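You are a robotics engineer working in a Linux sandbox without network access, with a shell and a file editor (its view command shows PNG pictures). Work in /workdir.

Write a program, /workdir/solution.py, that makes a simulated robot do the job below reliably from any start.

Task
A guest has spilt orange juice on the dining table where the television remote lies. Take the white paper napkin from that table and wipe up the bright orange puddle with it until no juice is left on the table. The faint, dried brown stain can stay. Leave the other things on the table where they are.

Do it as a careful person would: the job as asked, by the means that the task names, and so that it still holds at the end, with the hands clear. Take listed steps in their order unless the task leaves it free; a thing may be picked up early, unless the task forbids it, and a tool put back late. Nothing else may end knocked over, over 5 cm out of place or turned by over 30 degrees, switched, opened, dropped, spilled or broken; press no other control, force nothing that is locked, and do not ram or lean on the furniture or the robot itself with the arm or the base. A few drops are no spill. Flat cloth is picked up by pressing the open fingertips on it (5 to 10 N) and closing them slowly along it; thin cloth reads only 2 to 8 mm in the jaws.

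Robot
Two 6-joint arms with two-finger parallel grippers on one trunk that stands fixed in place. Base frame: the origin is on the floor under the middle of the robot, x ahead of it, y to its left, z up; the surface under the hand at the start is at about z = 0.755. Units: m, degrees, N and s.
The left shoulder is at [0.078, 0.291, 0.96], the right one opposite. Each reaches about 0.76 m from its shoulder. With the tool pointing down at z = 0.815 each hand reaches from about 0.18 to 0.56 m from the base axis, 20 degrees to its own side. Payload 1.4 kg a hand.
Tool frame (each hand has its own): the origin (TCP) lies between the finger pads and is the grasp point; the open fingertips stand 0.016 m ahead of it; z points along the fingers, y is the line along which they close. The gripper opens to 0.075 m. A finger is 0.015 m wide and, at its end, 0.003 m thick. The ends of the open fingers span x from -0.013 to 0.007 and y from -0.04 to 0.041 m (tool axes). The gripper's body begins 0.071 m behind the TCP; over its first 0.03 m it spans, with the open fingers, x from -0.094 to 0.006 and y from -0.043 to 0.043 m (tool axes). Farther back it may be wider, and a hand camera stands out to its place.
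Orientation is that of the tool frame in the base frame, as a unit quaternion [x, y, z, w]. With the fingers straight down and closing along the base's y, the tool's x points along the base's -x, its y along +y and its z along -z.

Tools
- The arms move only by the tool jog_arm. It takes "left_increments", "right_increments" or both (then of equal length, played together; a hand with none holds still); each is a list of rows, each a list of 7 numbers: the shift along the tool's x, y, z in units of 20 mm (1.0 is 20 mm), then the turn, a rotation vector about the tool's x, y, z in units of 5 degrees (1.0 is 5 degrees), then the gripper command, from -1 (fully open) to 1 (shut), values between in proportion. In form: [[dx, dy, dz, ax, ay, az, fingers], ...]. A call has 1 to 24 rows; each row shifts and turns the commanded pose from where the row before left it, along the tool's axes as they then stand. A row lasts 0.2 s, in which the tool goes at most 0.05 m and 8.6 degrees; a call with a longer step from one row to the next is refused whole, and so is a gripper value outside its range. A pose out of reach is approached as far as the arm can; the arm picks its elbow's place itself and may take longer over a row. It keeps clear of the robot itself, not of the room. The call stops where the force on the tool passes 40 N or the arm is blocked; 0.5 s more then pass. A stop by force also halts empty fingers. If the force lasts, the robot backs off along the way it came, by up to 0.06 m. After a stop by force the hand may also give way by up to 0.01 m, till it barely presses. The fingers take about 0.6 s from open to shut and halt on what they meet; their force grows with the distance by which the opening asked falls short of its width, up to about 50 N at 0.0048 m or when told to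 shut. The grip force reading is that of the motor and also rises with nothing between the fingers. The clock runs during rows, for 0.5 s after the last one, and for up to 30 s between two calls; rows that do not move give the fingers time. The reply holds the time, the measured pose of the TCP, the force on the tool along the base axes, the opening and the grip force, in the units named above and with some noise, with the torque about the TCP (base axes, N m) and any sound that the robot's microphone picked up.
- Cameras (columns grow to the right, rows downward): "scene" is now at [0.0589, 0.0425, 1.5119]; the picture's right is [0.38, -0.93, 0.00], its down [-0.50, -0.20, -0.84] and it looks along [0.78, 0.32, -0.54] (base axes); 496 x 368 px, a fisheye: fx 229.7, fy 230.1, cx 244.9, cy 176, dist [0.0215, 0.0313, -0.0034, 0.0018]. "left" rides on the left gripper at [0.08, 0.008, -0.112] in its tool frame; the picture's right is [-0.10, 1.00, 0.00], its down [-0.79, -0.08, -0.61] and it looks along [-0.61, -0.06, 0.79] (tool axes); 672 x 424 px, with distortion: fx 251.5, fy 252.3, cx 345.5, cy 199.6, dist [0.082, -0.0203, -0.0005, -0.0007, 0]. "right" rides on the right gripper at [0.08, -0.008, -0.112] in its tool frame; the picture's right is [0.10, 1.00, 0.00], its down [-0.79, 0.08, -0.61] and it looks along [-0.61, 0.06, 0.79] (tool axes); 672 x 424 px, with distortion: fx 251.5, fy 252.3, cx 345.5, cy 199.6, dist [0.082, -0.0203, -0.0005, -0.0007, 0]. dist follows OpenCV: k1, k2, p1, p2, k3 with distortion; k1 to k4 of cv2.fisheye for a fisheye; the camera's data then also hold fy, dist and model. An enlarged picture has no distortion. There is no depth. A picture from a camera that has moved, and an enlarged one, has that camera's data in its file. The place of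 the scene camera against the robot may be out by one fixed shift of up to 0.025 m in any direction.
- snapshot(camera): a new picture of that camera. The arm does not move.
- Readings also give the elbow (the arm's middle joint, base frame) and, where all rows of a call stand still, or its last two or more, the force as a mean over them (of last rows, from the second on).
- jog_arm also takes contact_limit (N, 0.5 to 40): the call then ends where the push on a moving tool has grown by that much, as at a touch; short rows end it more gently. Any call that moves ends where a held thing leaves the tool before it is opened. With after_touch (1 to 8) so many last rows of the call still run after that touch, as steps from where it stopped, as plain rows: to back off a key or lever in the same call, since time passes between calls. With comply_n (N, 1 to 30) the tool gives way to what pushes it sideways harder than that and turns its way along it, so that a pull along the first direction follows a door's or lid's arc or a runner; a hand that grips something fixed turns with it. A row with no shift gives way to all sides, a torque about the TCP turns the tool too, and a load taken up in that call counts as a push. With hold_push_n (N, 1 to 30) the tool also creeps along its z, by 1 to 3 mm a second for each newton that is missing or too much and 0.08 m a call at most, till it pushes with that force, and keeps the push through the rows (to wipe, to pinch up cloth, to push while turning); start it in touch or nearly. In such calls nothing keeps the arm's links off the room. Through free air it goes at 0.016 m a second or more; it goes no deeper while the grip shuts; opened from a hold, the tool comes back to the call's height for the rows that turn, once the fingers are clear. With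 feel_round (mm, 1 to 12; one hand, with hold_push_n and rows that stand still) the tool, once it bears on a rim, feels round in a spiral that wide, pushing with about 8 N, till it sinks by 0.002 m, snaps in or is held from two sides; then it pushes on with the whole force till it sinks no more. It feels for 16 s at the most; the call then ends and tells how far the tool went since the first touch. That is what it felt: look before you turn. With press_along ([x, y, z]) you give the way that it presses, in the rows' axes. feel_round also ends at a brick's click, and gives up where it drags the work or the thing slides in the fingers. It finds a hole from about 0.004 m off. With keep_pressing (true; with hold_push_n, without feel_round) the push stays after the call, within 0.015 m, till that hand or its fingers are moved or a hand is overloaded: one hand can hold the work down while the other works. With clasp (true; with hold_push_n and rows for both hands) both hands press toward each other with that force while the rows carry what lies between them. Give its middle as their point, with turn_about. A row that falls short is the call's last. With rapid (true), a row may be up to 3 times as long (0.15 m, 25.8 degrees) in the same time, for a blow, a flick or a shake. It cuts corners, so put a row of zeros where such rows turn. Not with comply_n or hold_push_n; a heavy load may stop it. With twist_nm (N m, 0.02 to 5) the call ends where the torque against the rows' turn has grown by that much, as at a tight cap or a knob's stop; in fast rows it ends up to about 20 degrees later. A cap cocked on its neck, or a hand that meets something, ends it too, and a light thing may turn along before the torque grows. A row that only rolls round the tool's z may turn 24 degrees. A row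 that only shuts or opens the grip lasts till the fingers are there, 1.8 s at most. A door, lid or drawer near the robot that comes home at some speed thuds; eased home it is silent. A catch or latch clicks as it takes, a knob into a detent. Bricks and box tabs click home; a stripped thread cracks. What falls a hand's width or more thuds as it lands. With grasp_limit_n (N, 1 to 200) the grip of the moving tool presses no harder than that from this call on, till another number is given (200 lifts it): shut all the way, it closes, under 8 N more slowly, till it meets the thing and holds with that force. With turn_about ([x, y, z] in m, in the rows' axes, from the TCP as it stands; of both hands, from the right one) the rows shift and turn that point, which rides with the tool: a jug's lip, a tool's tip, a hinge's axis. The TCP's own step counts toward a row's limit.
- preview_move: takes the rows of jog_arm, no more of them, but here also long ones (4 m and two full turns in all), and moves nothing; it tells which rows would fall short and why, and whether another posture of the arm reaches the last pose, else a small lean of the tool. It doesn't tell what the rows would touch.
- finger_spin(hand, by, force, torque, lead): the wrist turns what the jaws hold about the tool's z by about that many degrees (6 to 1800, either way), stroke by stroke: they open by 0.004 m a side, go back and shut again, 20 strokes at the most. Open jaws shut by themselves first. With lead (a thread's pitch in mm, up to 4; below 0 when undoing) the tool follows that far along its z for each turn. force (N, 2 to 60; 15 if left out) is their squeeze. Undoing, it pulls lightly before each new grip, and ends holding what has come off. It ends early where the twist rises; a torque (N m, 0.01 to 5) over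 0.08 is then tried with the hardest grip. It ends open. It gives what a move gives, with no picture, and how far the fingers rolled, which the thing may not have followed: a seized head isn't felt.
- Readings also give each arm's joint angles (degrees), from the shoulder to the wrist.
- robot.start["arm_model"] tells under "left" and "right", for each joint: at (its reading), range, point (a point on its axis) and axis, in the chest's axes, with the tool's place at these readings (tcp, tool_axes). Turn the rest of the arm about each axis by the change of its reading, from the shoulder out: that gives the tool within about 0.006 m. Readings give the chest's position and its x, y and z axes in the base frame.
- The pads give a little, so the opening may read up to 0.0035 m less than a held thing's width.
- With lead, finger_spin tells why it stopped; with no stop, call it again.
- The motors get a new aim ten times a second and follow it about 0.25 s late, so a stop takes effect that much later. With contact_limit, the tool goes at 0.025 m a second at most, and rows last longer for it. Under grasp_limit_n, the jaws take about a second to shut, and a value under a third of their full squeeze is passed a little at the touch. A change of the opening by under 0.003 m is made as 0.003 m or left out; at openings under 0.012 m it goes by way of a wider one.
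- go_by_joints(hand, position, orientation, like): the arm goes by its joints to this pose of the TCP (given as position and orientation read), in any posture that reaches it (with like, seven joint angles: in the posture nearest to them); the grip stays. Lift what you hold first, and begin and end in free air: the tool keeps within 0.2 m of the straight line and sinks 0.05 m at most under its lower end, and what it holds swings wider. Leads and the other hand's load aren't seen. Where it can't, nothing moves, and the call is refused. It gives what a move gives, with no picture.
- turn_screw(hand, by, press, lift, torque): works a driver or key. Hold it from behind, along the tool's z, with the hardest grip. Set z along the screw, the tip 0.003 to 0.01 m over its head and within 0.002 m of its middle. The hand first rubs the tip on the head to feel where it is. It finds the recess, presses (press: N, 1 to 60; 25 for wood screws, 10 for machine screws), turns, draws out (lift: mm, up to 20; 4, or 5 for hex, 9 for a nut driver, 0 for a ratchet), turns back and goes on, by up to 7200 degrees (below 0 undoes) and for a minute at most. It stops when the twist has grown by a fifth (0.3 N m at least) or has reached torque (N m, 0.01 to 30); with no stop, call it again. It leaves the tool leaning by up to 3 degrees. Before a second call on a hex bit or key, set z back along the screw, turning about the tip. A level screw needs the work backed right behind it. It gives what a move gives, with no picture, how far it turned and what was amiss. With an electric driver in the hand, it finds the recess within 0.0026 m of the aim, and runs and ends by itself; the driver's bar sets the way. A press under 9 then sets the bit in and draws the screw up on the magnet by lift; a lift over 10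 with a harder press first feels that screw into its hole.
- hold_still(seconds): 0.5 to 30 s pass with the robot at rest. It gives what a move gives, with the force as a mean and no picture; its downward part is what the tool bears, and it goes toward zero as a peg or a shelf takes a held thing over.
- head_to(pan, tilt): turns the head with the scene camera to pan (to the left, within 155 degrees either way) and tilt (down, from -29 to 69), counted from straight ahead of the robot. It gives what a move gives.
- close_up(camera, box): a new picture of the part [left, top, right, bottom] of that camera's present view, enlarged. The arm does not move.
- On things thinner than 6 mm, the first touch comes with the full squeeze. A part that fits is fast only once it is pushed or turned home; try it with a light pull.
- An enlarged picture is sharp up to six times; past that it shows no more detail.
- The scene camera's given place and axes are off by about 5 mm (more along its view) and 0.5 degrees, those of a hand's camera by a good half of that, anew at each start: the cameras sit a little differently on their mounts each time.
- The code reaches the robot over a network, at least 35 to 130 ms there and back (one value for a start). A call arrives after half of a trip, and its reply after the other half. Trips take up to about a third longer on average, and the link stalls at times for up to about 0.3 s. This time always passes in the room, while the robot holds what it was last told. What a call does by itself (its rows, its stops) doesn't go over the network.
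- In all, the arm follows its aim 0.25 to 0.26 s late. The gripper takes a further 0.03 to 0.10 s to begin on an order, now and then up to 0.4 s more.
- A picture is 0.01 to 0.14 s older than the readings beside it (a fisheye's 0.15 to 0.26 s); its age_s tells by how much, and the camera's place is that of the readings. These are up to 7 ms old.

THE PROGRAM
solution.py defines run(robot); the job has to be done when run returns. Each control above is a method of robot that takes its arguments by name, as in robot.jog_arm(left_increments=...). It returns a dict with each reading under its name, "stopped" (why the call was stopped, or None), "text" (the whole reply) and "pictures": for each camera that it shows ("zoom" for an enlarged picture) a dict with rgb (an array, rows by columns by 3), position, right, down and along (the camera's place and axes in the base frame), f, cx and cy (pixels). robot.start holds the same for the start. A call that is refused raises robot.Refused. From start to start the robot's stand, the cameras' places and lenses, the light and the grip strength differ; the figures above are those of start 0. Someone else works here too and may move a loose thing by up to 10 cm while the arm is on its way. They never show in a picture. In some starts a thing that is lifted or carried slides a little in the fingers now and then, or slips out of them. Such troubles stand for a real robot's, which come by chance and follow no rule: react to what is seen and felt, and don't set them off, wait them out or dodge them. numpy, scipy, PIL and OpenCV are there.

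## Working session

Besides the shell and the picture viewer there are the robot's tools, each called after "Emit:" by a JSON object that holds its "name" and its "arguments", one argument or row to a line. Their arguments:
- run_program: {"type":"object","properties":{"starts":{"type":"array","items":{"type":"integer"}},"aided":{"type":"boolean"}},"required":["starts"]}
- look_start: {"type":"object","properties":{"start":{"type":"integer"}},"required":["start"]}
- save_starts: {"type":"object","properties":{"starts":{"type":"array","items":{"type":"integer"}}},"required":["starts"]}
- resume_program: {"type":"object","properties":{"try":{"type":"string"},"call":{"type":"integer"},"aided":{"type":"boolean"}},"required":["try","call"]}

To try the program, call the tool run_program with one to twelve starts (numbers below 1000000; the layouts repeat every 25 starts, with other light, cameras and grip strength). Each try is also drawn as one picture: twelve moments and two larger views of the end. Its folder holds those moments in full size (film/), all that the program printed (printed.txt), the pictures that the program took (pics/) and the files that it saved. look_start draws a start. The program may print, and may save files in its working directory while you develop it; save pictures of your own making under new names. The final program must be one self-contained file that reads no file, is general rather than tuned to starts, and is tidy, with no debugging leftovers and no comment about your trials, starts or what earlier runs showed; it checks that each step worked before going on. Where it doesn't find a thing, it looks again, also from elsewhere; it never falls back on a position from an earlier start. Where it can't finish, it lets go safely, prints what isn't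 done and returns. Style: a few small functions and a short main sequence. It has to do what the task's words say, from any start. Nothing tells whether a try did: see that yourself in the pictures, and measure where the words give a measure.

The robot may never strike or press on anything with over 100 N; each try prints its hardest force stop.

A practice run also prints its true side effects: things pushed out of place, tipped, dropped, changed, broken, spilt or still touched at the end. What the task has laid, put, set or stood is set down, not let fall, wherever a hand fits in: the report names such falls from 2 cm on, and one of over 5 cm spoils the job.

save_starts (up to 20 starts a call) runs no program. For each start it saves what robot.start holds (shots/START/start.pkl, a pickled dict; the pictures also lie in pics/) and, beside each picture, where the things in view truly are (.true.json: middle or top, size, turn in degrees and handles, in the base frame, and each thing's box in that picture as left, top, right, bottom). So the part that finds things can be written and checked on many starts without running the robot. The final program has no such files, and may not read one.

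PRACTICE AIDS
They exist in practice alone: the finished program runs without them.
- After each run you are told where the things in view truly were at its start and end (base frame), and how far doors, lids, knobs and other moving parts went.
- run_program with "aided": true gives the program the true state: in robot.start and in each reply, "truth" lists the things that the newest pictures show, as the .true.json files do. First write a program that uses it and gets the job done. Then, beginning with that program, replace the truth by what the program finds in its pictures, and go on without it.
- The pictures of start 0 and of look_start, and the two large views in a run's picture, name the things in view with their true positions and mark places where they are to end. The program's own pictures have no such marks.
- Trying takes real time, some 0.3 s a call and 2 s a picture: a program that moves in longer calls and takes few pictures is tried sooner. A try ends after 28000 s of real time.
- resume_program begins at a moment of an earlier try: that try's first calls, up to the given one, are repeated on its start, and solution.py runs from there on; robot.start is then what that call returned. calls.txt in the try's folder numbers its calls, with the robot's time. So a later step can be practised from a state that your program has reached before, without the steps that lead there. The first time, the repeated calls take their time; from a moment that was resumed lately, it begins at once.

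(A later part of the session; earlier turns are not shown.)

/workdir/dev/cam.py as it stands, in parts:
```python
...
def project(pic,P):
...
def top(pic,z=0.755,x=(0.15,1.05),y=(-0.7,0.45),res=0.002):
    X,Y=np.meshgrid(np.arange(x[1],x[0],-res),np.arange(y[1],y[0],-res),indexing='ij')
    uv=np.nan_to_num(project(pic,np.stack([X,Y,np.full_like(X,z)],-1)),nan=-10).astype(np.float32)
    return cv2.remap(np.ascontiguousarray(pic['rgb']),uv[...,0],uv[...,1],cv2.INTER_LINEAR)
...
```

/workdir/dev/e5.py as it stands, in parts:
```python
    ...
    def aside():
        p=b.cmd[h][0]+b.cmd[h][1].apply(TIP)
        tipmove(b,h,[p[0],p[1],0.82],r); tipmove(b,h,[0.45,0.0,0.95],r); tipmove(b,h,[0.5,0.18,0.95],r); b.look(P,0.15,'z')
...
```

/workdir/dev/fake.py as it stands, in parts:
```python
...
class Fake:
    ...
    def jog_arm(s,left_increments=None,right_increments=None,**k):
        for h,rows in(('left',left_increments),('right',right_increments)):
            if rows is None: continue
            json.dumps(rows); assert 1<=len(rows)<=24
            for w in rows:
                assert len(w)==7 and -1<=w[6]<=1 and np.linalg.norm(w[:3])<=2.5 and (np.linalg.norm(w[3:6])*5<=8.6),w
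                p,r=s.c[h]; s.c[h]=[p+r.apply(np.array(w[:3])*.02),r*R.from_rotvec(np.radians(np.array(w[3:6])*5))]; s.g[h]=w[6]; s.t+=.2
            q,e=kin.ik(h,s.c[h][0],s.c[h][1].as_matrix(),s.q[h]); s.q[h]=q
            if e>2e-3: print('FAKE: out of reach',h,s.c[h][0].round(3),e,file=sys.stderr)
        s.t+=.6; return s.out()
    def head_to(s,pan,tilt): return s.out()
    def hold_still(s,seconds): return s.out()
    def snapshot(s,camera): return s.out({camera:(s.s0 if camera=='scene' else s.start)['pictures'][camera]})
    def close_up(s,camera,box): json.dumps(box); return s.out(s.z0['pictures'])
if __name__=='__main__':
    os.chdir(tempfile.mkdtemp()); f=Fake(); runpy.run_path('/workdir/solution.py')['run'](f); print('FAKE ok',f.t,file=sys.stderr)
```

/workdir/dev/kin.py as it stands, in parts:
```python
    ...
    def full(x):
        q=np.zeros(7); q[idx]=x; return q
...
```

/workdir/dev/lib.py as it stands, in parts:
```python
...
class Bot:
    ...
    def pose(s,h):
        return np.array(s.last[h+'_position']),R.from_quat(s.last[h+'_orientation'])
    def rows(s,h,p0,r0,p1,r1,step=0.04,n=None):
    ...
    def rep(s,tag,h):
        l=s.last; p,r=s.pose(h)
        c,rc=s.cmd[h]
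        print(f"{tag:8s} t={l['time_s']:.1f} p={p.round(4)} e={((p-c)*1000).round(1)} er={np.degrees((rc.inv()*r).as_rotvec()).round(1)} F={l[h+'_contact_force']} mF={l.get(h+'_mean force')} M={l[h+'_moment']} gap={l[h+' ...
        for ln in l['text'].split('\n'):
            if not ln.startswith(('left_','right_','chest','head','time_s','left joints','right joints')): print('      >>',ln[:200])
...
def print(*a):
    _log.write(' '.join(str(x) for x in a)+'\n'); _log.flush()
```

View /workdir/dev/t.png

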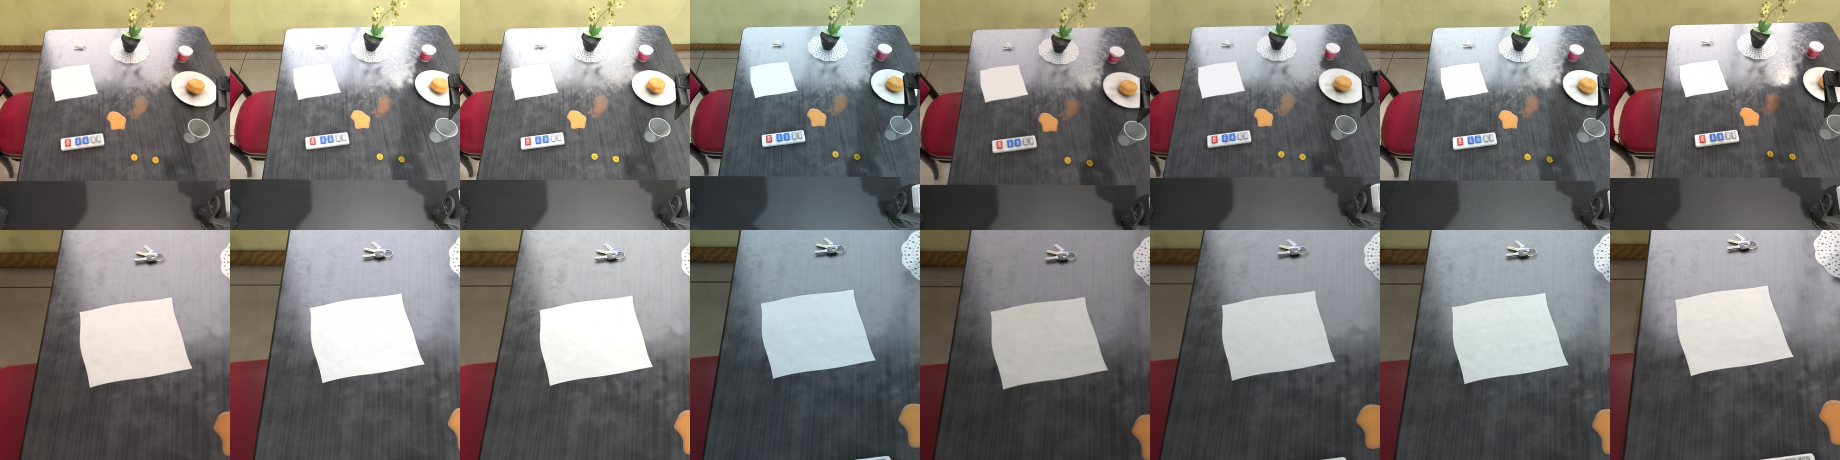

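```bash
cd /workdir; python3 - <<'E'
import sys; sys.path.insert(0,'dev')
from cam import *; import pickle
np.set_printoptions(precision=2,suppress=True,linewidth=200)
def samp(p,xy,r=0.006):
    g=np.mgrid[-r:r:7j,-r:r:7j].reshape(2,-1).T+xy
    uv=project(p,np.c_[g,np.full(len(g),.755)]).round().astype(int); return p['rgb'][uv[:,1],uv[:,0]].mean(0)
for s in [12,23,50,11,19,6,24,4]:
    L=lambda n:pickle.load(open(f'runs/010_start{s}/{n}.pkl','rb'))
    w=L('wide')['pictures']['zoom']; c=[t for t in L('truth') if 'napkin' in t['name']][0]['centre']; dy=c[1]-0.143
    t=np.median(top(w,x=(0.2,0.55),y=(-0.3,0.2)).reshape(-1,3),0); wb=t.mean()/t
    pud=samp(w,[0.43,-0.06+dy])*wb; st=samp(w,[0.505,-0.18+dy])*wb
    p1=L('pud')['pictures']['zoom']['rgb'].astype(float); p2=L('pud2')['pictures']['zoom']['rgb'].astype(float)
    print(s,'table',t,'nap',samp(w,c[:2]).round(),'glare',samp(w,[0.80,0.06+dy]).round(),'pud',pud.round(),pud/pud[0],'stain',st.round(),st/st[0],'noise',(p1-p2).std((0,1))/1.41)
import cv2
im=cv2.imread('runs/008_start0/pics/062_zoom.png')[...,::-1].astype(float); t=np.median(im.reshape(-1,3),0); im*=t.mean()/t; print(t)
for n,(u,v) in dict(film=(320,270),drop=(159,191),nap1=(120,230),nap2=(60,190),nap3=(10,250),coin=(425,555),stain=(470,200),stain2=(391,223)).items():
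    c=im[int(v*496/600),int(u*496/600)]; print(n,c.round(),c/c[0],'hue',round(60*(c[1]-c[2])/(c[0]-c[2])))
E
```

```text
12 table [96. 90. 89.] nap [255. 255. 252.] glare [234. 225. 227.] pud [243. 183. 104.] [1.   0.75 0.43] stain [167. 131. 104.] [1.   0.79 0.63] noise [0.93 0.94 0.95]
23 table [105. 105. 106.] nap [255. 255. 254.] glare [244. 247. 253.] pud [255. 204. 126.] [1.   0.8  0.49] stain [183. 143. 115.] [1.   0.78 0.63] noise [1.6 1.6 1.6]
50 table [104. 104. 105.] nap [255. 255. 255.] glare [250. 251. 252.] pud [255. 208. 120.] [1.   0.81 0.47] stain [190. 147. 114.] [1.   0.77 0.6 ] noise [1.06 1.06 1.06]
11 table [79. 87. 93.] nap [241. 255. 255.] glare [196. 216. 230.] pud [247. 175. 100.] [1.   0.71 0.4 ] stain [154. 119.  94.] [1.   0.77 0.61] noise [1.04 1.03 1.02]
19 table [78. 76. 76.] nap [236. 227. 221.] glare [185. 181. 187.] pud [215. 154.  87.] [1.   0.71 0.4 ] stain [140. 106.  80.] [1.   0.76 0.57] noise [1.14 1.13 1.13]
6 table [81. 82. 85.] nap [243. 244. 247.] glare [199. 204. 211.] pud [234. 169.  96.] [1.   0.72 0.41] stain [136. 111.  93.] [1.   0.82 0.68] noise [0.79 0.79 0.78]
24 table [87. 90. 92.] nap [254. 254. 254.] glare [213. 222. 230.] pud [254. 182. 106.] [1.   0.72 0.42] stain [163. 124.  96.] [1.   0.76 0.59] noise [2.65 2.61 2.62]
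4 table [85. 83. 83.] nap [255. 255. 255.] glare [229. 226. 230.] pud [245. 173.  99.] [1.  0.7 0.4] stain [128.  99.  80.] [1.   0.77 0.62] noise [1.37 1.38 1.38]
[ 99. 100. 103.]
film [195. 156. 119.] [1.   0.8  0.61] hue 29
drop [192. 151. 114.] [1.   0.79 0.6 ] hue 28
nap1 [259. 236. 177.] [1.   0.91 0.68] hue 43
nap2 [258. 253. 230.] [1.   0.98 0.89] hue 48
nap3 [230. 191. 134.] [1.   0.83 0.58] hue 36
coin [253. 214.  88.] [1.   0.85 0.35] hue 46
stain [159. 126. 103.] [1.   0.79 0.65] hue 25
stain2 [145. 115.  96.] [1.   0.79 0.66] hue 23
```

```bash
cd /workdir; cat > dev/main.py <<'E'
"""Take the paper napkin, wipe the orange juice off the table and lay the napkin back.

All seeing is done on maps: close-ups of the head camera, redrawn as the table top from above.
"""
import cv2
import numpy as np
from scipy import ndimage
from scipy.spatial.transform import Rotation

# The robot.
ARM_AXIS = {"left": np.array([0.06, 0.3]), "right": np.array([0.06, -0.3])}
SHOULDER_OUT, SHOULDER_Z = 0.02, 0.96
ARM_SPAN = 0.49                                   # shoulder to wrist, a little short of stretched
TIP = np.array([0.0, 0.0, 0.016])                 # fingertips, in the tool frame
WRIST = np.array([-0.0445, 0.0, -0.24])
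CAMERA = np.array([0.08, 0.0, -0.112])
HALF_OPENING = 0.039
STIFFNESS = 300.0                                 # N per metre that the aim lies under the table
PINCH_REACH, WIPE_REACH = 0.59, 0.68              # from the arm's axis
OPEN, SHUT = -1.0, 1.0
HEAD_POSES = [(0, 58), (20, 50), (-20, 50), (0, 68)]

# The work.
TABLE_Z = 0.755
CARRY_Z = TABLE_Z + 0.19
PINCH_FORCE, WIPE_FORCE = 7.5, 5.5
CLEARANCE = 0.06                                  # between the fingertips and other things
LANE, OVERRUN = 0.025, 0.025
MIN_ROUNDS, MAX_ROUNDS, MAX_ATTEMPTS = 2, 10, 12

# The maps.
CELL = 0.001
GRID = np.stack(np.meshgrid(np.arange(0.2, 0.95, CELL), np.arange(-0.5, 0.5, CELL), indexing="ij"), -1)
WHOLE_TABLE = ((0.55, 0.0), 0.38)
TABLE_PARTS = [((x, y), 0.24) for x in (0.65, 0.45) for y in (0.15, -0.15, 0.0, 0.3, -0.3)]


class Setback(Exception):
    """A step went wrong and can be tried again."""


class GiveUp(Exception):
    """The job cannot be finished."""


# ---------------------------------------------------------------- moving

class Hand:
    """One arm. Keeps track of the commanded pose, from which the rows of a move are counted."""

    def __init__(self, robot, side):
        self.robot, self.side, self.axis = robot, side, ARM_AXIS[side]
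        self.reply = robot.start
        self.aim = self.pose()
        self.fingers = OPEN
        self.holding = False
        self.level = 0.0                          # roll at which both fingertips meet the table
        self.wipe_spin = -90.0 if side == "left" else 90.0   # keeps the hand's camera high

    def read(self, name):
        return np.array(self.reply[f"{self.side}_{name}"])

    def pose(self):
        return self.read("position"), Rotation.from_quat(self.read("orientation"))

    def point(self, in_tool):
        position, turn = self.pose()
        return position + turn.apply(in_tool)

    def feels_cloth(self):
        return self.fingers == SHUT and self.read("finger_gap") > 0.0006

    def jog(self, rows):
        for first in range(0, len(rows), 24):
            part = np.array(rows[first:first + 24], float).tolist()
            self.reply = self.robot.jog_arm(**{f"{self.side}_increments": part})
            if self.holding and not self.feels_cloth():
                self.holding = False
                raise Setback("the napkin slipped out of the fingers")
            if self.reply["stopped"] or "out of reach" in self.reply["text"]:
                raise Setback(self.reply["stopped"] or "a pose was out of reach")

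    def posture(self, tip, spin, roll):
        """The orientation that reaches tip with the fingers leaning outward as little as can be."""
        bearing = np.arctan2(*(tip[:2] - self.axis)[::-1])
        shoulder = np.r_[self.axis + SHOULDER_OUT * np.array([np.cos(bearing), np.sin(bearing)]), SHOULDER_Z]
        for lean in np.arange(15, 55, 0.5):
            turn = (Rotation.from_euler("ZXY", [np.degrees(bearing), roll, 180 - lean], degrees=True)
                    * Rotation.from_euler("z", spin, degrees=True))
            if np.linalg.norm(tip + turn.apply(WRIST - TIP) - shoulder) <= ARM_SPAN:
                break
        return turn

    def rows_to(self, goal, goal_turn, step):
        position, turn = self.aim
        shift, twist = goal - position, (turn.inv() * goal_turn).as_rotvec()
        count = int(max(1, np.ceil(np.linalg.norm(shift) / step), np.ceil(np.degrees(np.linalg.norm(twist)) / 7)))
        self.aim = goal, goal_turn
        return [[*(turn * Rotation.from_rotvec(twist * i / count)).inv().apply(shift / count / 0.02),
                 *np.degrees(twist / count) / 5, self.fingers] for i in range(count)]

    def go(self, *tips, spin=0.0, roll=0.0, step=0.035, rest=0):
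        """Lead the fingertips through these points, then stand still for some rows."""
        rows = []
        for tip in np.array(tips, float):
            turn = self.posture(tip, spin, roll)
            rows += self.rows_to(tip - turn.apply(TIP), turn, step)
        self.jog(rows)
        if rest:
            self.jog([[0] * 6 + [self.fingers]] * rest)

    def press(self, spot, force, **posture):
        """Bear on the table with about this force. Returns the height of the aim that does it."""
        z = TABLE_Z - 0.015
        for _ in range(5):
            self.go([*spot, z], step=0.012, rest=3, **posture)
            if self.point(TIP)[2] > TABLE_Z + 0.022:
                raise Setback("something lies under the fingertips")
            missing = force - self.read("mean force")[2]
            deeper = max(z - missing / STIFFNESS, TABLE_Z - 0.045)
            if z - deeper < 0.002:
                break
            z = deeper
        return self.aim[0][2] + self.aim[1].apply(TIP)[2]

    def set_fingers(self, goal, rows=4):
        steps = np.linspace(self.fingers, goal, rows + 1)[1:]
        self.fingers = goal
        self.jog([[0] * 6 + [value] for value in [*steps, goal]])

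    def rise(self):
        """Go straight up from wherever the hand has got to, and count anew from there."""
        position, turn = self.aim = self.pose()
        height = np.clip(TABLE_Z + 0.1 - position[2], 0.0, 0.08)
        rows = self.rows_to(position + [0, 0, height], turn, 0.02)
        self.reply = self.robot.jog_arm(**{f"{self.side}_increments": np.array(rows).tolist()})
        self.aim = self.pose()
        self.holding = self.holding and self.feels_cloth()

    def park(self):
        """Take the empty hand out of the head camera's way."""
        self.fingers = OPEN
        self.go([0.27, 1.4 * self.axis[1], 0.98], step=0.045)


# ---------------------------------------------------------------- maps

def cell_of(spot):
    index = np.round((np.asarray(spot)[..., :2] - GRID[0, 0]) / CELL).astype(int)
    return tuple(np.clip(index, 0, np.array(GRID.shape[:2]) - 1).T)


def distance_from(spot):
    return np.linalg.norm(GRID - spot, axis=-1)


def distance_to(mask):
    return np.minimum(cv2.distanceTransform((~mask).astype(np.uint8), cv2.DIST_L2, 5) * CELL, 1.0)


def grow(mask, by):
    return distance_to(mask) <= by


def thick_part(mask, radius):
    return grow(distance_to(~mask) > radius, radius)


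def area(mask):
    return mask.sum() * CELL ** 2


def blobs(mask, least_area):
    labels, _ = ndimage.label(mask)
    return [labels == n for n in np.flatnonzero(np.bincount(labels.ravel()) * CELL ** 2 >= least_area) if n]


def best_spot(score):
    return GRID[np.unravel_index(np.argmax(score), score.shape)]


def blur(image, cells):
    return cv2.GaussianBlur(image.astype(np.float32), (0, 0), cells)


def pixels_of(picture, points):
    offset = points - np.asarray(picture["position"])
    x, y, z = (offset @ np.asarray(picture[axis]) for axis in ("right", "down", "along"))
    if picture.get("model") == "fisheye":
        radius = np.hypot(x, y) + 1e-9
        angle = np.arctan2(radius, z)
        scale = angle * np.polyval([*picture["dist"][::-1], 1], angle ** 2) / radius
    else:
        scale = 1 / np.maximum(z, 1e-6)
    return (picture["cx"] + picture["f"] * x * scale,
            picture["cy"] + picture.get("fy", picture["f"]) * y * scale)


def on_table(spots):
    return np.concatenate([spots, np.full_like(spots[..., :1], TABLE_Z)], -1)


def matched(view, reference):
    """The view, brought to the exposure and colour cast of the reference."""
    both = (view.min(-1) > 0) & (reference.min(-1) > 0)
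    return view * np.median(reference[both] / view[both], axis=0)


def balanced(view):
    """The view in units of the table's own colour."""
    return view / np.median(view[view.min(-1) > 0], axis=0)


class Eyes:
    """The head camera."""

    def __init__(self, robot):
        self.robot, self.head_pose, self.picture = robot, None, None

    def turn(self, head_pose):
        if head_pose != self.head_pose:
            self.head_pose = head_pose
            self.robot.head_to(pan=head_pose[0], tilt=head_pose[1])
            self.robot.hold_still(seconds=0.5)
            self.picture = self.robot.snapshot(camera="scene")["pictures"]["scene"]

    def look(self, centre, half):
        """A map of the square round centre; black where it is not in the picture."""
        corners = np.asarray(centre) + half * np.array([[-1, -1], [-1, 1], [1, -1], [1, 1]])
        rows, columns = self.picture["rgb"].shape[:2]
        u, v = pixels_of(self.picture, on_table(corners))
        box = np.clip([u.min(), v.min(), u.max(), v.max()], 0, [columns - 1, rows - 1] * 2)
        zoom = self.robot.close_up(camera="scene", box=box.astype(int).tolist())["pictures"]["zoom"]
        u, v = (a.astype(np.float32) for a in pixels_of(zoom, on_table(GRID)))
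        rows, columns = zoom["rgb"].shape[:2]
        inside = (u >= 0) & (u <= columns - 1) & (v >= 0) & (v <= rows - 1)
        return cv2.remap(zoom["rgb"].astype(np.float32) + 1, u, v, cv2.INTER_LINEAR) * inside[..., None]

    def search(self, find, squares, what):
        """Look at one square after the other, then from other head poses, till find gives a mask."""
        for head_pose in HEAD_POSES:
            self.turn(head_pose)
            for square in squares:
                found = find(self.look(*square))
                if found is not None:
                    return found
        raise GiveUp(f"I cannot find the {what}")

    def hidden_by(self, hand):
        """The part of the table that the arm, and what hangs from it, may cover."""
        tip, wrist, elbow = hand.point(TIP), hand.point(WRIST), hand.read("elbow")
        links = [(np.r_[hand.axis, SHOULDER_Z], elbow, 0.06), (elbow, wrist, 0.06),
                 (wrist, hand.point([-0.045, 0, -0.08]), 0.07), (hand.point([-0.03, 0, -0.06]), tip, 0.05),
                 (hand.point([-0.03, 0, -0.13]), hand.point(CAMERA), 0.035)]
        if hand.holding:
            links.append((tip, on_table(tip[:2]), 0.07))
        eye, mask = np.asarray(self.picture["position"]), np.zeros(GRID.shape[:2], np.uint8)
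        for start, end, radius in links:
            for point in np.linspace(start, end, 20):
                spread = (eye[2] - TABLE_Z) / max(eye[2] - point[2], 0.1)
                row, column = ((eye + (point - eye) * spread)[:2] - GRID[0, 0]) / CELL
                cv2.circle(mask, (int(column), int(row)), int(radius * spread / CELL), 1, -1)
        return mask > 0


# ---------------------------------------------------------------- finding things

def flat_napkin(view):
    """A white, plain, nearly square sheet: plates and doilies are round, glare is ragged."""
    white = blur(view.mean(-1), 1.5)
    for share in np.arange(0.7, 0.995, 0.02):
        for blob in blobs(thick_part(white > share * white.max(), 0.004), 0.012):
            sides = np.array(cv2.minAreaRect(np.argwhere(blob).astype(np.float32))[1]) * CELL
            whole = white[grow(blob, 0.008)].min() > 1
            if whole and area(blob) > 0.86 * sides.prod() and 0.8 * sides.max() < sides.min() < 0.35:
                return blob
    return None


def bright_puddle(view):
    """The largest bright orange patch that has the dark table, not a plate, round it."""
    view = balanced(view)
    red, green, blue = np.moveaxis(blur(view, 1), -1, 0)
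    hue = (green - blue) / np.maximum(red - blue, 1e-3)
    orange = (red > 2.05) & (blue < 0.62 * red) & (hue > 0.3) & (hue < 0.73)
    puddles = [blob for blob in blobs(thick_part(orange, 0.003), 0.0008)
               if 0.3 < np.median(blue[grow(blob, 0.025) & ~grow(blob, 0.01)]) < 1.5]
    return max(puddles, key=area, default=None)


def edges(view):
    """Outlines of the things on the table."""
    seen = ~grow(view.min(-1) <= 0, 0.008)
    shade = np.log(blur(view.mean(-1), 1.5) + 1e-3)
    return seen & (np.hypot(*np.gradient(shade)) > 0.075)


class Table:
    """What is known of the table: the puddle, the napkin's place and how it looks without the two."""

    def __init__(self, eyes):
        self.eyes = eyes
        self.puddle = eyes.search(bright_puddle, [WHOLE_TABLE, *TABLE_PARTS], "puddle")
        self.middle = GRID[self.puddle].mean(0)
        self.napkin = eyes.search(flat_napkin, [WHOLE_TABLE, *TABLE_PARTS], "napkin")
        self.napkin_place = self.last_seen = GRID[self.napkin].mean(0)
        self.rounds = 0
        view = balanced(self.sharp_view())
        covered = grow(self.napkin, 0.012) | grow(self.puddle, 0.006)
        keep = ~covered & (view.min(-1) > 0)
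        filled = blur(view * keep[..., None], 35) / (blur(keep, 35)[..., None] + 1e-9)
        self.bare = np.where(covered[..., None], filled, view)
        self.room = distance_to(edges(view) & ~grow(covered, 0.003))

    def sharp_view(self):
        """The whole table, with sharper close-ups laid in round the puddle."""
        self.eyes.turn(HEAD_POSES[0])
        view = self.eyes.look(*WHOLE_TABLE)
        for offset in ((1, 1), (1, -1), (-1, 1), (-1, -1)):
            part = self.eyes.look(self.middle + 0.08 * np.array(offset), 0.12)
            view = np.where(part > 0, matched(part, view), view)
        return view

    def pale(self, view):
        """What has become clearly lighter than the bare table and is not the colour of juice."""
        red, green, blue = np.moveaxis(blur(view, 1), -1, 0)
        lighter = (green > 1.35 * blur(self.bare[..., 1], 2)) & (self.bare.min(-1) > 0)
        return lighter & ((green - blue > 0.62 * (red - blue)) & (blue > 0.53 * red) | (blue > 0.75 * red))

    def any_napkin(self, view):
        """The napkin, flat or crumpled and wet."""
        flat = flat_napkin(view)
        if flat is not None:
            return flat
        pale = ~grow(~grow(self.pale(matched(view, self.bare)), 0.004), 0.004)
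        heaps = blobs(thick_part(pale, 0.01) & (self.room > 0.01), 0.0015)
        return min(heaps, key=lambda heap: distance_from(self.last_seen)[heap].min(), default=None)

    def find_napkin(self):
        squares = [(self.last_seen, 0.24), WHOLE_TABLE]
        self.napkin = self.eyes.search(self.any_napkin, squares, "napkin")
        self.last_seen = GRID[self.napkin].mean(0)

    def napkin_has_moved(self, hand):
        """Whether the napkin's outline, as far as the arm lets it be seen, is no longer where it was."""
        view = matched(self.eyes.look(self.last_seen, 0.24), self.bare)
        dark_table = (blur(self.bare[..., 1], 2) < 1.4) & (self.room > 0.02) & (view.min(-1) > 0)
        differs = (self.pale(view) != self.napkin) & dark_table & ~self.eyes.hidden_by(hand)
        return area(thick_part(differs, 0.006) & grow(self.napkin, 0.1)) > 0.0015

    def juice(self, hand):
        """What is more orange than the bare table with its old stain. Also notes the room between things."""
        view = matched(self.sharp_view(), self.bare)
        red, green, blue = np.moveaxis(blur(view, 0.7), -1, 0)
        before = ndimage.maximum_filter(blur(self.bare[..., 0] - self.bare[..., 2], 0.7), 3)
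        orange = (red - blue > 0.17 * red) & (red - blue > before + 0.12) & (self.bare.min(-1) > 0)
        hidden = self.eyes.hidden_by(hand)
        cover = hidden if hand.holding else hidden | self.napkin
        labels, _ = ndimage.label(grow(orange | self.pale(view) & (self.room > 0.01), 0.002) | cover)
        cover = np.isin(labels, np.unique(labels[cover]))
        labels, count = ndimage.label(orange & ~cover & self.wetted())
        sums = [ndimage.sum(a, labels, np.arange(count + 1)) for a in (green - blue, red - blue)]
        hue = (sums[0] / np.maximum(sums[1], 1e-6))[labels]
        juice = (labels > 0) & (hue > 0.25) & (hue < 0.7)
        outlines = edges(view) & ~grow(cover | juice, 0.008)
        self.room = distance_to(outlines | cover & (self.room == 0))
        return juice

    def wetted(self):
        """Where the napkin can have carried juice: round the puddle and on the way to its own place."""
        way = np.zeros(GRID.shape[:2], bool)
        way[cell_of(np.linspace(self.middle, self.napkin_place, 50))] = True
        return grow(way | self.puddle, 0.13)

    def free_place(self, hand):
        """The spot nearest to the napkin's own place that is in easy reach and has room for it."""
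        in_reach = distance_from(hand.axis) < PINCH_REACH - 0.03
        room = np.minimum(np.minimum(self.room, distance_to(self.puddle) - 0.05), 0.12)
        return best_spot(np.where(in_reach, 3 * room - distance_from(self.napkin_place), -np.inf))


# ---------------------------------------------------------------- the steps

def pinch_spot(hand, table, reach, half_opening):
    """The spot in reach at which both fingertips stand deepest in the napkin, and that depth."""
    depth = distance_to(~table.napkin)
    spots = GRID[table.napkin]
    radius = np.linalg.norm(spots - hand.axis, axis=1)
    across = half_opening * ((spots - hand.axis) / radius[:, None]) @ [[0, 1], [-1, 0]]
    tips = np.minimum(depth[cell_of(spots + across)], depth[cell_of(spots - across)])
    room = np.minimum(table.room[cell_of(spots + across)], table.room[cell_of(spots - across)])
    score = np.where((radius <= reach) & (room > 0.035), (tips + depth[table.napkin]) / 2, 0.0)
    return spots[np.argmax(score)], score.max()


def feel_level(hand, spot):
    """Rock the open hand on the table: it stands lowest at the roll where both fingertips touch."""
    z = hand.press(spot, WIPE_FORCE, roll=hand.level - 8)
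    rolls, heights = [], []
    for roll in (-5, -2, 1, 4, 8, 5, 2, -1, -4, -8):
        hand.go([*spot, z], roll=hand.level + roll)
        rolls.append(np.arcsin(hand.pose()[1].as_matrix()[2, 1]))
        heights.append(hand.point(TIP + [0.007, 0, 0])[2])
    guesses = hand.level + np.arange(-7, 7, 0.1)
    misfit = [np.std(heights - HALF_OPENING * np.abs(rolls - np.radians(guess))) for guess in guesses]
    hand.level = float(np.clip(guesses[np.argmin(misfit)], -8, 8))


def draw_nearer(hand, table):
    """Slide a napkin that lies too far to be pinched toward the free place, under the shut fingers."""
    spot, depth = pinch_spot(hand, table, WIPE_REACH + 0.03, 0.0)
    if depth < 0.008:
        raise GiveUp("the napkin lies out of reach or against another thing")
    way = table.free_place(hand) - spot
    goal = spot + way * min(1.0, 0.13 / np.linalg.norm(way))
    hand.fingers = SHUT
    hand.go([*spot, TABLE_Z + 0.13], [*spot, TABLE_Z + 0.04], spin=hand.wipe_spin)
    z = hand.press(spot, WIPE_FORCE, spin=hand.wipe_spin)
    hand.go([*goal, z], spin=hand.wipe_spin, step=0.01)
    hand.go([*goal, TABLE_Z + 0.12], spin=hand.wipe_spin)
    table.last_seen = table.last_seen + goal - spot


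def take_napkin(hand, table):
    """Press the open fingertips on the napkin, close them slowly and lift it."""
    hand.park()
    table.find_napkin()
    spot, depth = pinch_spot(hand, table, PINCH_REACH, HALF_OPENING)
    if depth < min(0.03, 0.6 * pinch_spot(hand, table, np.inf, HALF_OPENING)[1]) or depth == 0:
        draw_nearer(hand, table)
        raise Setback("the napkin had to be drawn nearer first")
    hand.go([*spot, TABLE_Z + 0.13], [*spot, TABLE_Z + 0.03])
    if table.napkin_has_moved(hand):
        raise Setback("the napkin has been moved")
    feel_level(hand, spot)
    hand.go([*spot, TABLE_Z + 0.025], roll=hand.level)
    hand.press(spot, PINCH_FORCE, roll=hand.level)
    hand.set_fingers(SHUT, rows=16)
    hand.holding = hand.feels_cloth()
    if not hand.holding:
        raise Setback("the fingers closed on nothing")
    hand.go([*spot, TABLE_Z + 0.08], roll=hand.level, step=0.015)


def wiping_path(hand, table, juice, along):
    """Lanes to and fro over the juice, bent away from other things. It begins on the napkin's side."""
    across = np.array([-along[1], along[0]])
    u, v = GRID[juice] @ along, GRID[juice] @ across
    if (table.napkin_place - table.middle) @ across > 0:
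        across, v = -across, -v
    count = int(np.ceil(np.ptp(v) / LANE + 1e-6))
    forward = (table.napkin_place - table.middle) @ along < 0
    corners = []
    for lane in v.min() + np.ptp(v) * (np.arange(count) + 0.5) / count:
        wet = u[np.abs(v - lane) <= 0.8 * LANE]
        if wet.size:
            ends = [wet.min() - OVERRUN, wet.max() + OVERRUN][::1 if forward else -1]
            corners += [end * along + lane * across for end in ends]
            forward = not forward
    path = np.concatenate([np.linspace(a, b, int(np.linalg.norm(b - a) / 0.009) + 2)[1:]
                           for a, b in zip(corners, corners[1:])])
    allowed = (table.room >= CLEARANCE) & (distance_from(hand.axis) <= WIPE_REACH)
    nearest = ndimage.distance_transform_edt(~allowed, return_distances=False, return_indices=True)
    return GRID[tuple(index[cell_of(path)] for index in nearest)]


def wipe(hand, table, path):
    """Come down at a slant, so that the napkin spreads out behind the fingers, and follow the path."""
    back = table.napkin_place - path[0]
    above = path[0] + 0.08 * back / max(np.linalg.norm(back), 0.08)
    hand.go([*above, CARRY_Z - 0.03], spin=hand.wipe_spin)
    table.last_seen = path.mean(0)
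    hand.go([*path[0], TABLE_Z + 0.015], spin=hand.wipe_spin, step=0.025)
    z = hand.press(path[0], WIPE_FORCE, spin=hand.wipe_spin)
    hand.go(*[[*spot, z] for spot in path], spin=hand.wipe_spin, step=0.012)
    hand.go([*path[-1], CARRY_Z - 0.04], spin=hand.wipe_spin, step=0.025)


def wipe_until_clean(hand, table):
    """Wipe lengthwise and crosswise by turns, and look after each round with the napkin held aside."""
    while True:
        hand.go([*table.free_place(hand), CARRY_Z], spin=hand.wipe_spin, rest=2)
        juice = table.juice(hand)
        print(f"After {table.rounds} rounds, {area(juice) * 1e4:.2f} cm2 of juice are to be seen.")
        if table.rounds < MIN_ROUNDS:
            juice = juice | table.puddle
        if not juice.any() or table.rounds >= MAX_ROUNDS:
            return
        wipe(hand, table, wiping_path(hand, table, juice, np.eye(2)[1 - table.rounds % 2]))
        table.rounds += 1


def lay_down(hand, table):
    """Let the napkin settle on the free place, open the fingers on the table and take them away."""
    place = table.last_seen = table.free_place(hand)
    inward = (hand.axis - place) / np.linalg.norm(hand.axis - place)
    end = place + 0.03 * inward
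    hand.go([*(place - 0.04 * inward), CARRY_Z - 0.03])
    hand.go([*end, TABLE_Z - 0.005], step=0.02, rest=2)
    hand.holding = False
    hand.set_fingers(OPEN, rows=6)
    hand.go([*end, TABLE_Z + 0.06], step=0.012)
    hand.go([*end, TABLE_Z + 0.15])
    hand.park()


def clean_table(hand, table):
    """Do the steps, again after a setback, till the napkin lies on the table and no juice is left."""
    for _ in range(MAX_ATTEMPTS):
        try:
            if not hand.holding:
                take_napkin(hand, table)
            wipe_until_clean(hand, table)
            lay_down(hand, table)
            table.find_napkin()
            if not table.juice(hand).any():
                return
            if table.rounds >= MAX_ROUNDS:
                raise GiveUp("some juice is still on the table")
        except Setback as setback:
            print(f"Trying again: {setback}.")
            hand.rise()
    raise GiveUp("the napkin could not be kept in hand until the table was clean")


def let_go(robot, hand, table):
    """Leave things safe: the napkin on the table and the hand clear."""
    try:
        hand.rise()
        if hand.holding:
            lay_down(hand, table)
        hand.park()
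    except (Setback, robot.Refused) as problem:
        print(f"Not done: the hand could not be taken clear ({problem}).")


def run(robot):
    hands = [Hand(robot, side) for side in ARM_AXIS]
    hand, table = hands[0], None
    try:
        for each in hands:
            each.park()
        table = Table(Eyes(robot))
        hand = min(hands, key=lambda each: np.linalg.norm(table.napkin_place - each.axis))
        clean_table(hand, table)
        print("Done: the juice is wiped up and the napkin lies on the table again.")
    except (GiveUp, Setback, robot.Refused) as problem:
        print(f"Not done: the juice may not all be wiped up, as {problem}.")
        let_go(robot, hand, table)
E
cat > dev/debug.py <<'E'


# ======== development wrapper ========
import pickle as _pk
_log = open("log.txt", "w")
_count = [0]
def _say(*a):
    _log.write(" ".join(str(x) for x in a) + "\n"); _log.flush()
_print = print
def print(*a):
    _say("##", *a)
    if not str(a[0]).startswith("After"): _print(*a)
class _Spy:
    def __init__(s, robot): s._r = robot; s.start = robot.start; s.Refused = robot.Refused; s.n = 0
    def __getattr__(s, name):
        def call(**kw):
            o = getattr(s._r, name)(**kw); s.n += 1
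            if name == "jog_arm":
                h = "left" if "left_increments" in kw else "right"
                r = Rotation.from_quat(o[h + "_orientation"]); tip = np.array(o[h + "_position"]) + r.apply(TIP)
                _say(f"{s.n} t={o['time_s']:.1f} {h[0]} n={len(kw[h+'_increments'])} tip={tip.round(4)} lean={np.degrees(np.arccos(-r.as_matrix()[2,2])):.0f} F={o[h+'_contact_force']} mF={o.get(h+'_mean force',[0,0,''])[2]} gap={o[h+'_finger_gap']} {o['stopped'] or ''}")
                for ln in o["text"].split("\n"):
                    if not ln.startswith(("left_", "right_", "chest", "head", "time_s", "left joints", "right joints", "stopped")) and ln: _say("    >>", ln[:200])
            return o
        return call
def _show(name, view, *masks):
    im = np.clip(view / max(1e-6, np.median(view[view.min(-1) > 0])) * 90, 0, 255).astype(np.uint8).copy()
    for m, c in zip(masks, [(0, 255, 0), (0, 160, 255), (255, 0, 255), (255, 0, 0)]):
        if m is not None: im[grow(m, 0.002) & ~m] = c
    _count[0] += 1
    cv2.imwrite(f"d{_count[0]:02d}_{name}.jpg", im[::-1, ::-1, ::-1])
_sharp = Table.sharp_view
def _sv(self):
    self._v = _sharp(self); return self._v
Table.sharp_view = _sv
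_juice = Table.juice
def _j(self, hand):
    j = _juice(self, hand)
    _show("juice", self._v, grow(j, 0.002), self.eyes.hidden_by(hand), self.room < CLEARANCE, None if hand.holding else self.napkin); return j
Table.juice = _j
_look = Eyes.look
def _l(self, *a):
    self._v = _look(self, *a); return self._v
Eyes.look = _l
_find = Table.find_napkin
def _f(self):
    _find(self); _show("napkin", self.eyes._v, self.napkin); _say("napkin", self.last_seen.round(3), area(self.napkin))
Table.find_napkin = _f
_moved = Table.napkin_has_moved
def _m(self, hand):
    r = _moved(self, hand); _say("level0", hand.level); _show("moved%d" % r, self.eyes._v, self.napkin, self.eyes.hidden_by(hand), self.pale(matched(self.eyes._v, self.bare))); return r
Table.napkin_has_moved = _m
_feel = feel_level
def feel_level(hand, spot):
    _feel(hand, spot); _say("level", round(hand.level, 2), "spot", spot.round(3))
_wipe = wipe
def wipe(hand, table, path):
    m = np.zeros(GRID.shape[:2], bool); m[cell_of(path)] = True
    _show("path", table._v, m); _wipe(hand, table, path)
_run = run
def run(robot):
    _run(_Spy(robot))
E
cat > dev/vis1.py <<'E'
import sys, pickle, time; sys.path.insert(0,'/workdir/dev')
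from main import *
def tomap(zoom):
    u, v = (a.astype(np.float32) for a in pixels_of(zoom, on_table(GRID)))
    rows, columns = zoom["rgb"].shape[:2]
    inside = (u >= 0) & (u <= columns - 1) & (v >= 0) & (v <= rows - 1)
    return cv2.remap(zoom["rgb"].astype(np.float32) + 1, u, v, cv2.INTER_LINEAR) * inside[..., None]
if __name__=='__main__':
  ims=[]
  for s in [12,23,50,11,19,6,24,4]:
    L=lambda n:pickle.load(open(f'/workdir/runs/010_start{s}/{n}.pkl','rb'))
    w=tomap(L('wide')['pictures']['zoom']); n=tomap(L('nap')['pictures']['zoom'])
    t=time.time(); a=flat_napkin(w); t1=time.time()-t; b=flat_napkin(n); p=bright_puddle(w)
    f=lambda m:None if m is None else (GRID[m].mean(0).round(3).tolist(),round(area(m),4))
    print(s,f(a),f(b),f(p),round(t1,1))
    im=np.clip(w,0,255).astype(np.uint8); im[edges(balanced(w))]=(255,0,255)
    ims.append(cv2.resize(im[::-1,::-1,::-1],(450,338),interpolation=cv2.INTER_AREA))
  cv2.imwrite('/workdir/dev/t.png',np.vstack([np.hstack(ims[:4]),np.hstack(ims[4:])]))
E
python3 dev/vis1.py
```

```text
12 ([0.657, 0.136], np.float64(0.0395)) ([0.656, 0.136], np.float64(0.0399)) None 0.3
23 ([0.666, 0.075], np.float64(0.04)) ([0.664, 0.075], np.float64(0.0409)) None 0.3
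50 ([0.663, 0.135], np.float64(0.0391)) ([0.662, 0.135], np.float64(0.0408)) None 0.4
11 ([0.677, 0.093], np.float64(0.041)) ([0.676, 0.092], np.float64(0.0406)) None 0.2
19 ([0.654, 0.089], np.float64(0.0416)) ([0.652, 0.089], np.float64(0.0407)) None 0.2
6 ([0.676, 0.153], np.float64(0.0413)) ([0.674, 0.153], np.float64(0.041)) None 0.2
24 ([0.668, 0.09], np.float64(0.0416)) ([0.667, 0.09], np.float64(0.0414)) None 0.2
4 ([0.686, 0.043], np.float64(0.0429)) ([0.685, 0.043], np.float64(0.0433)) ([0.47, -0.168], np.float64(0.0013)) 0.2
```

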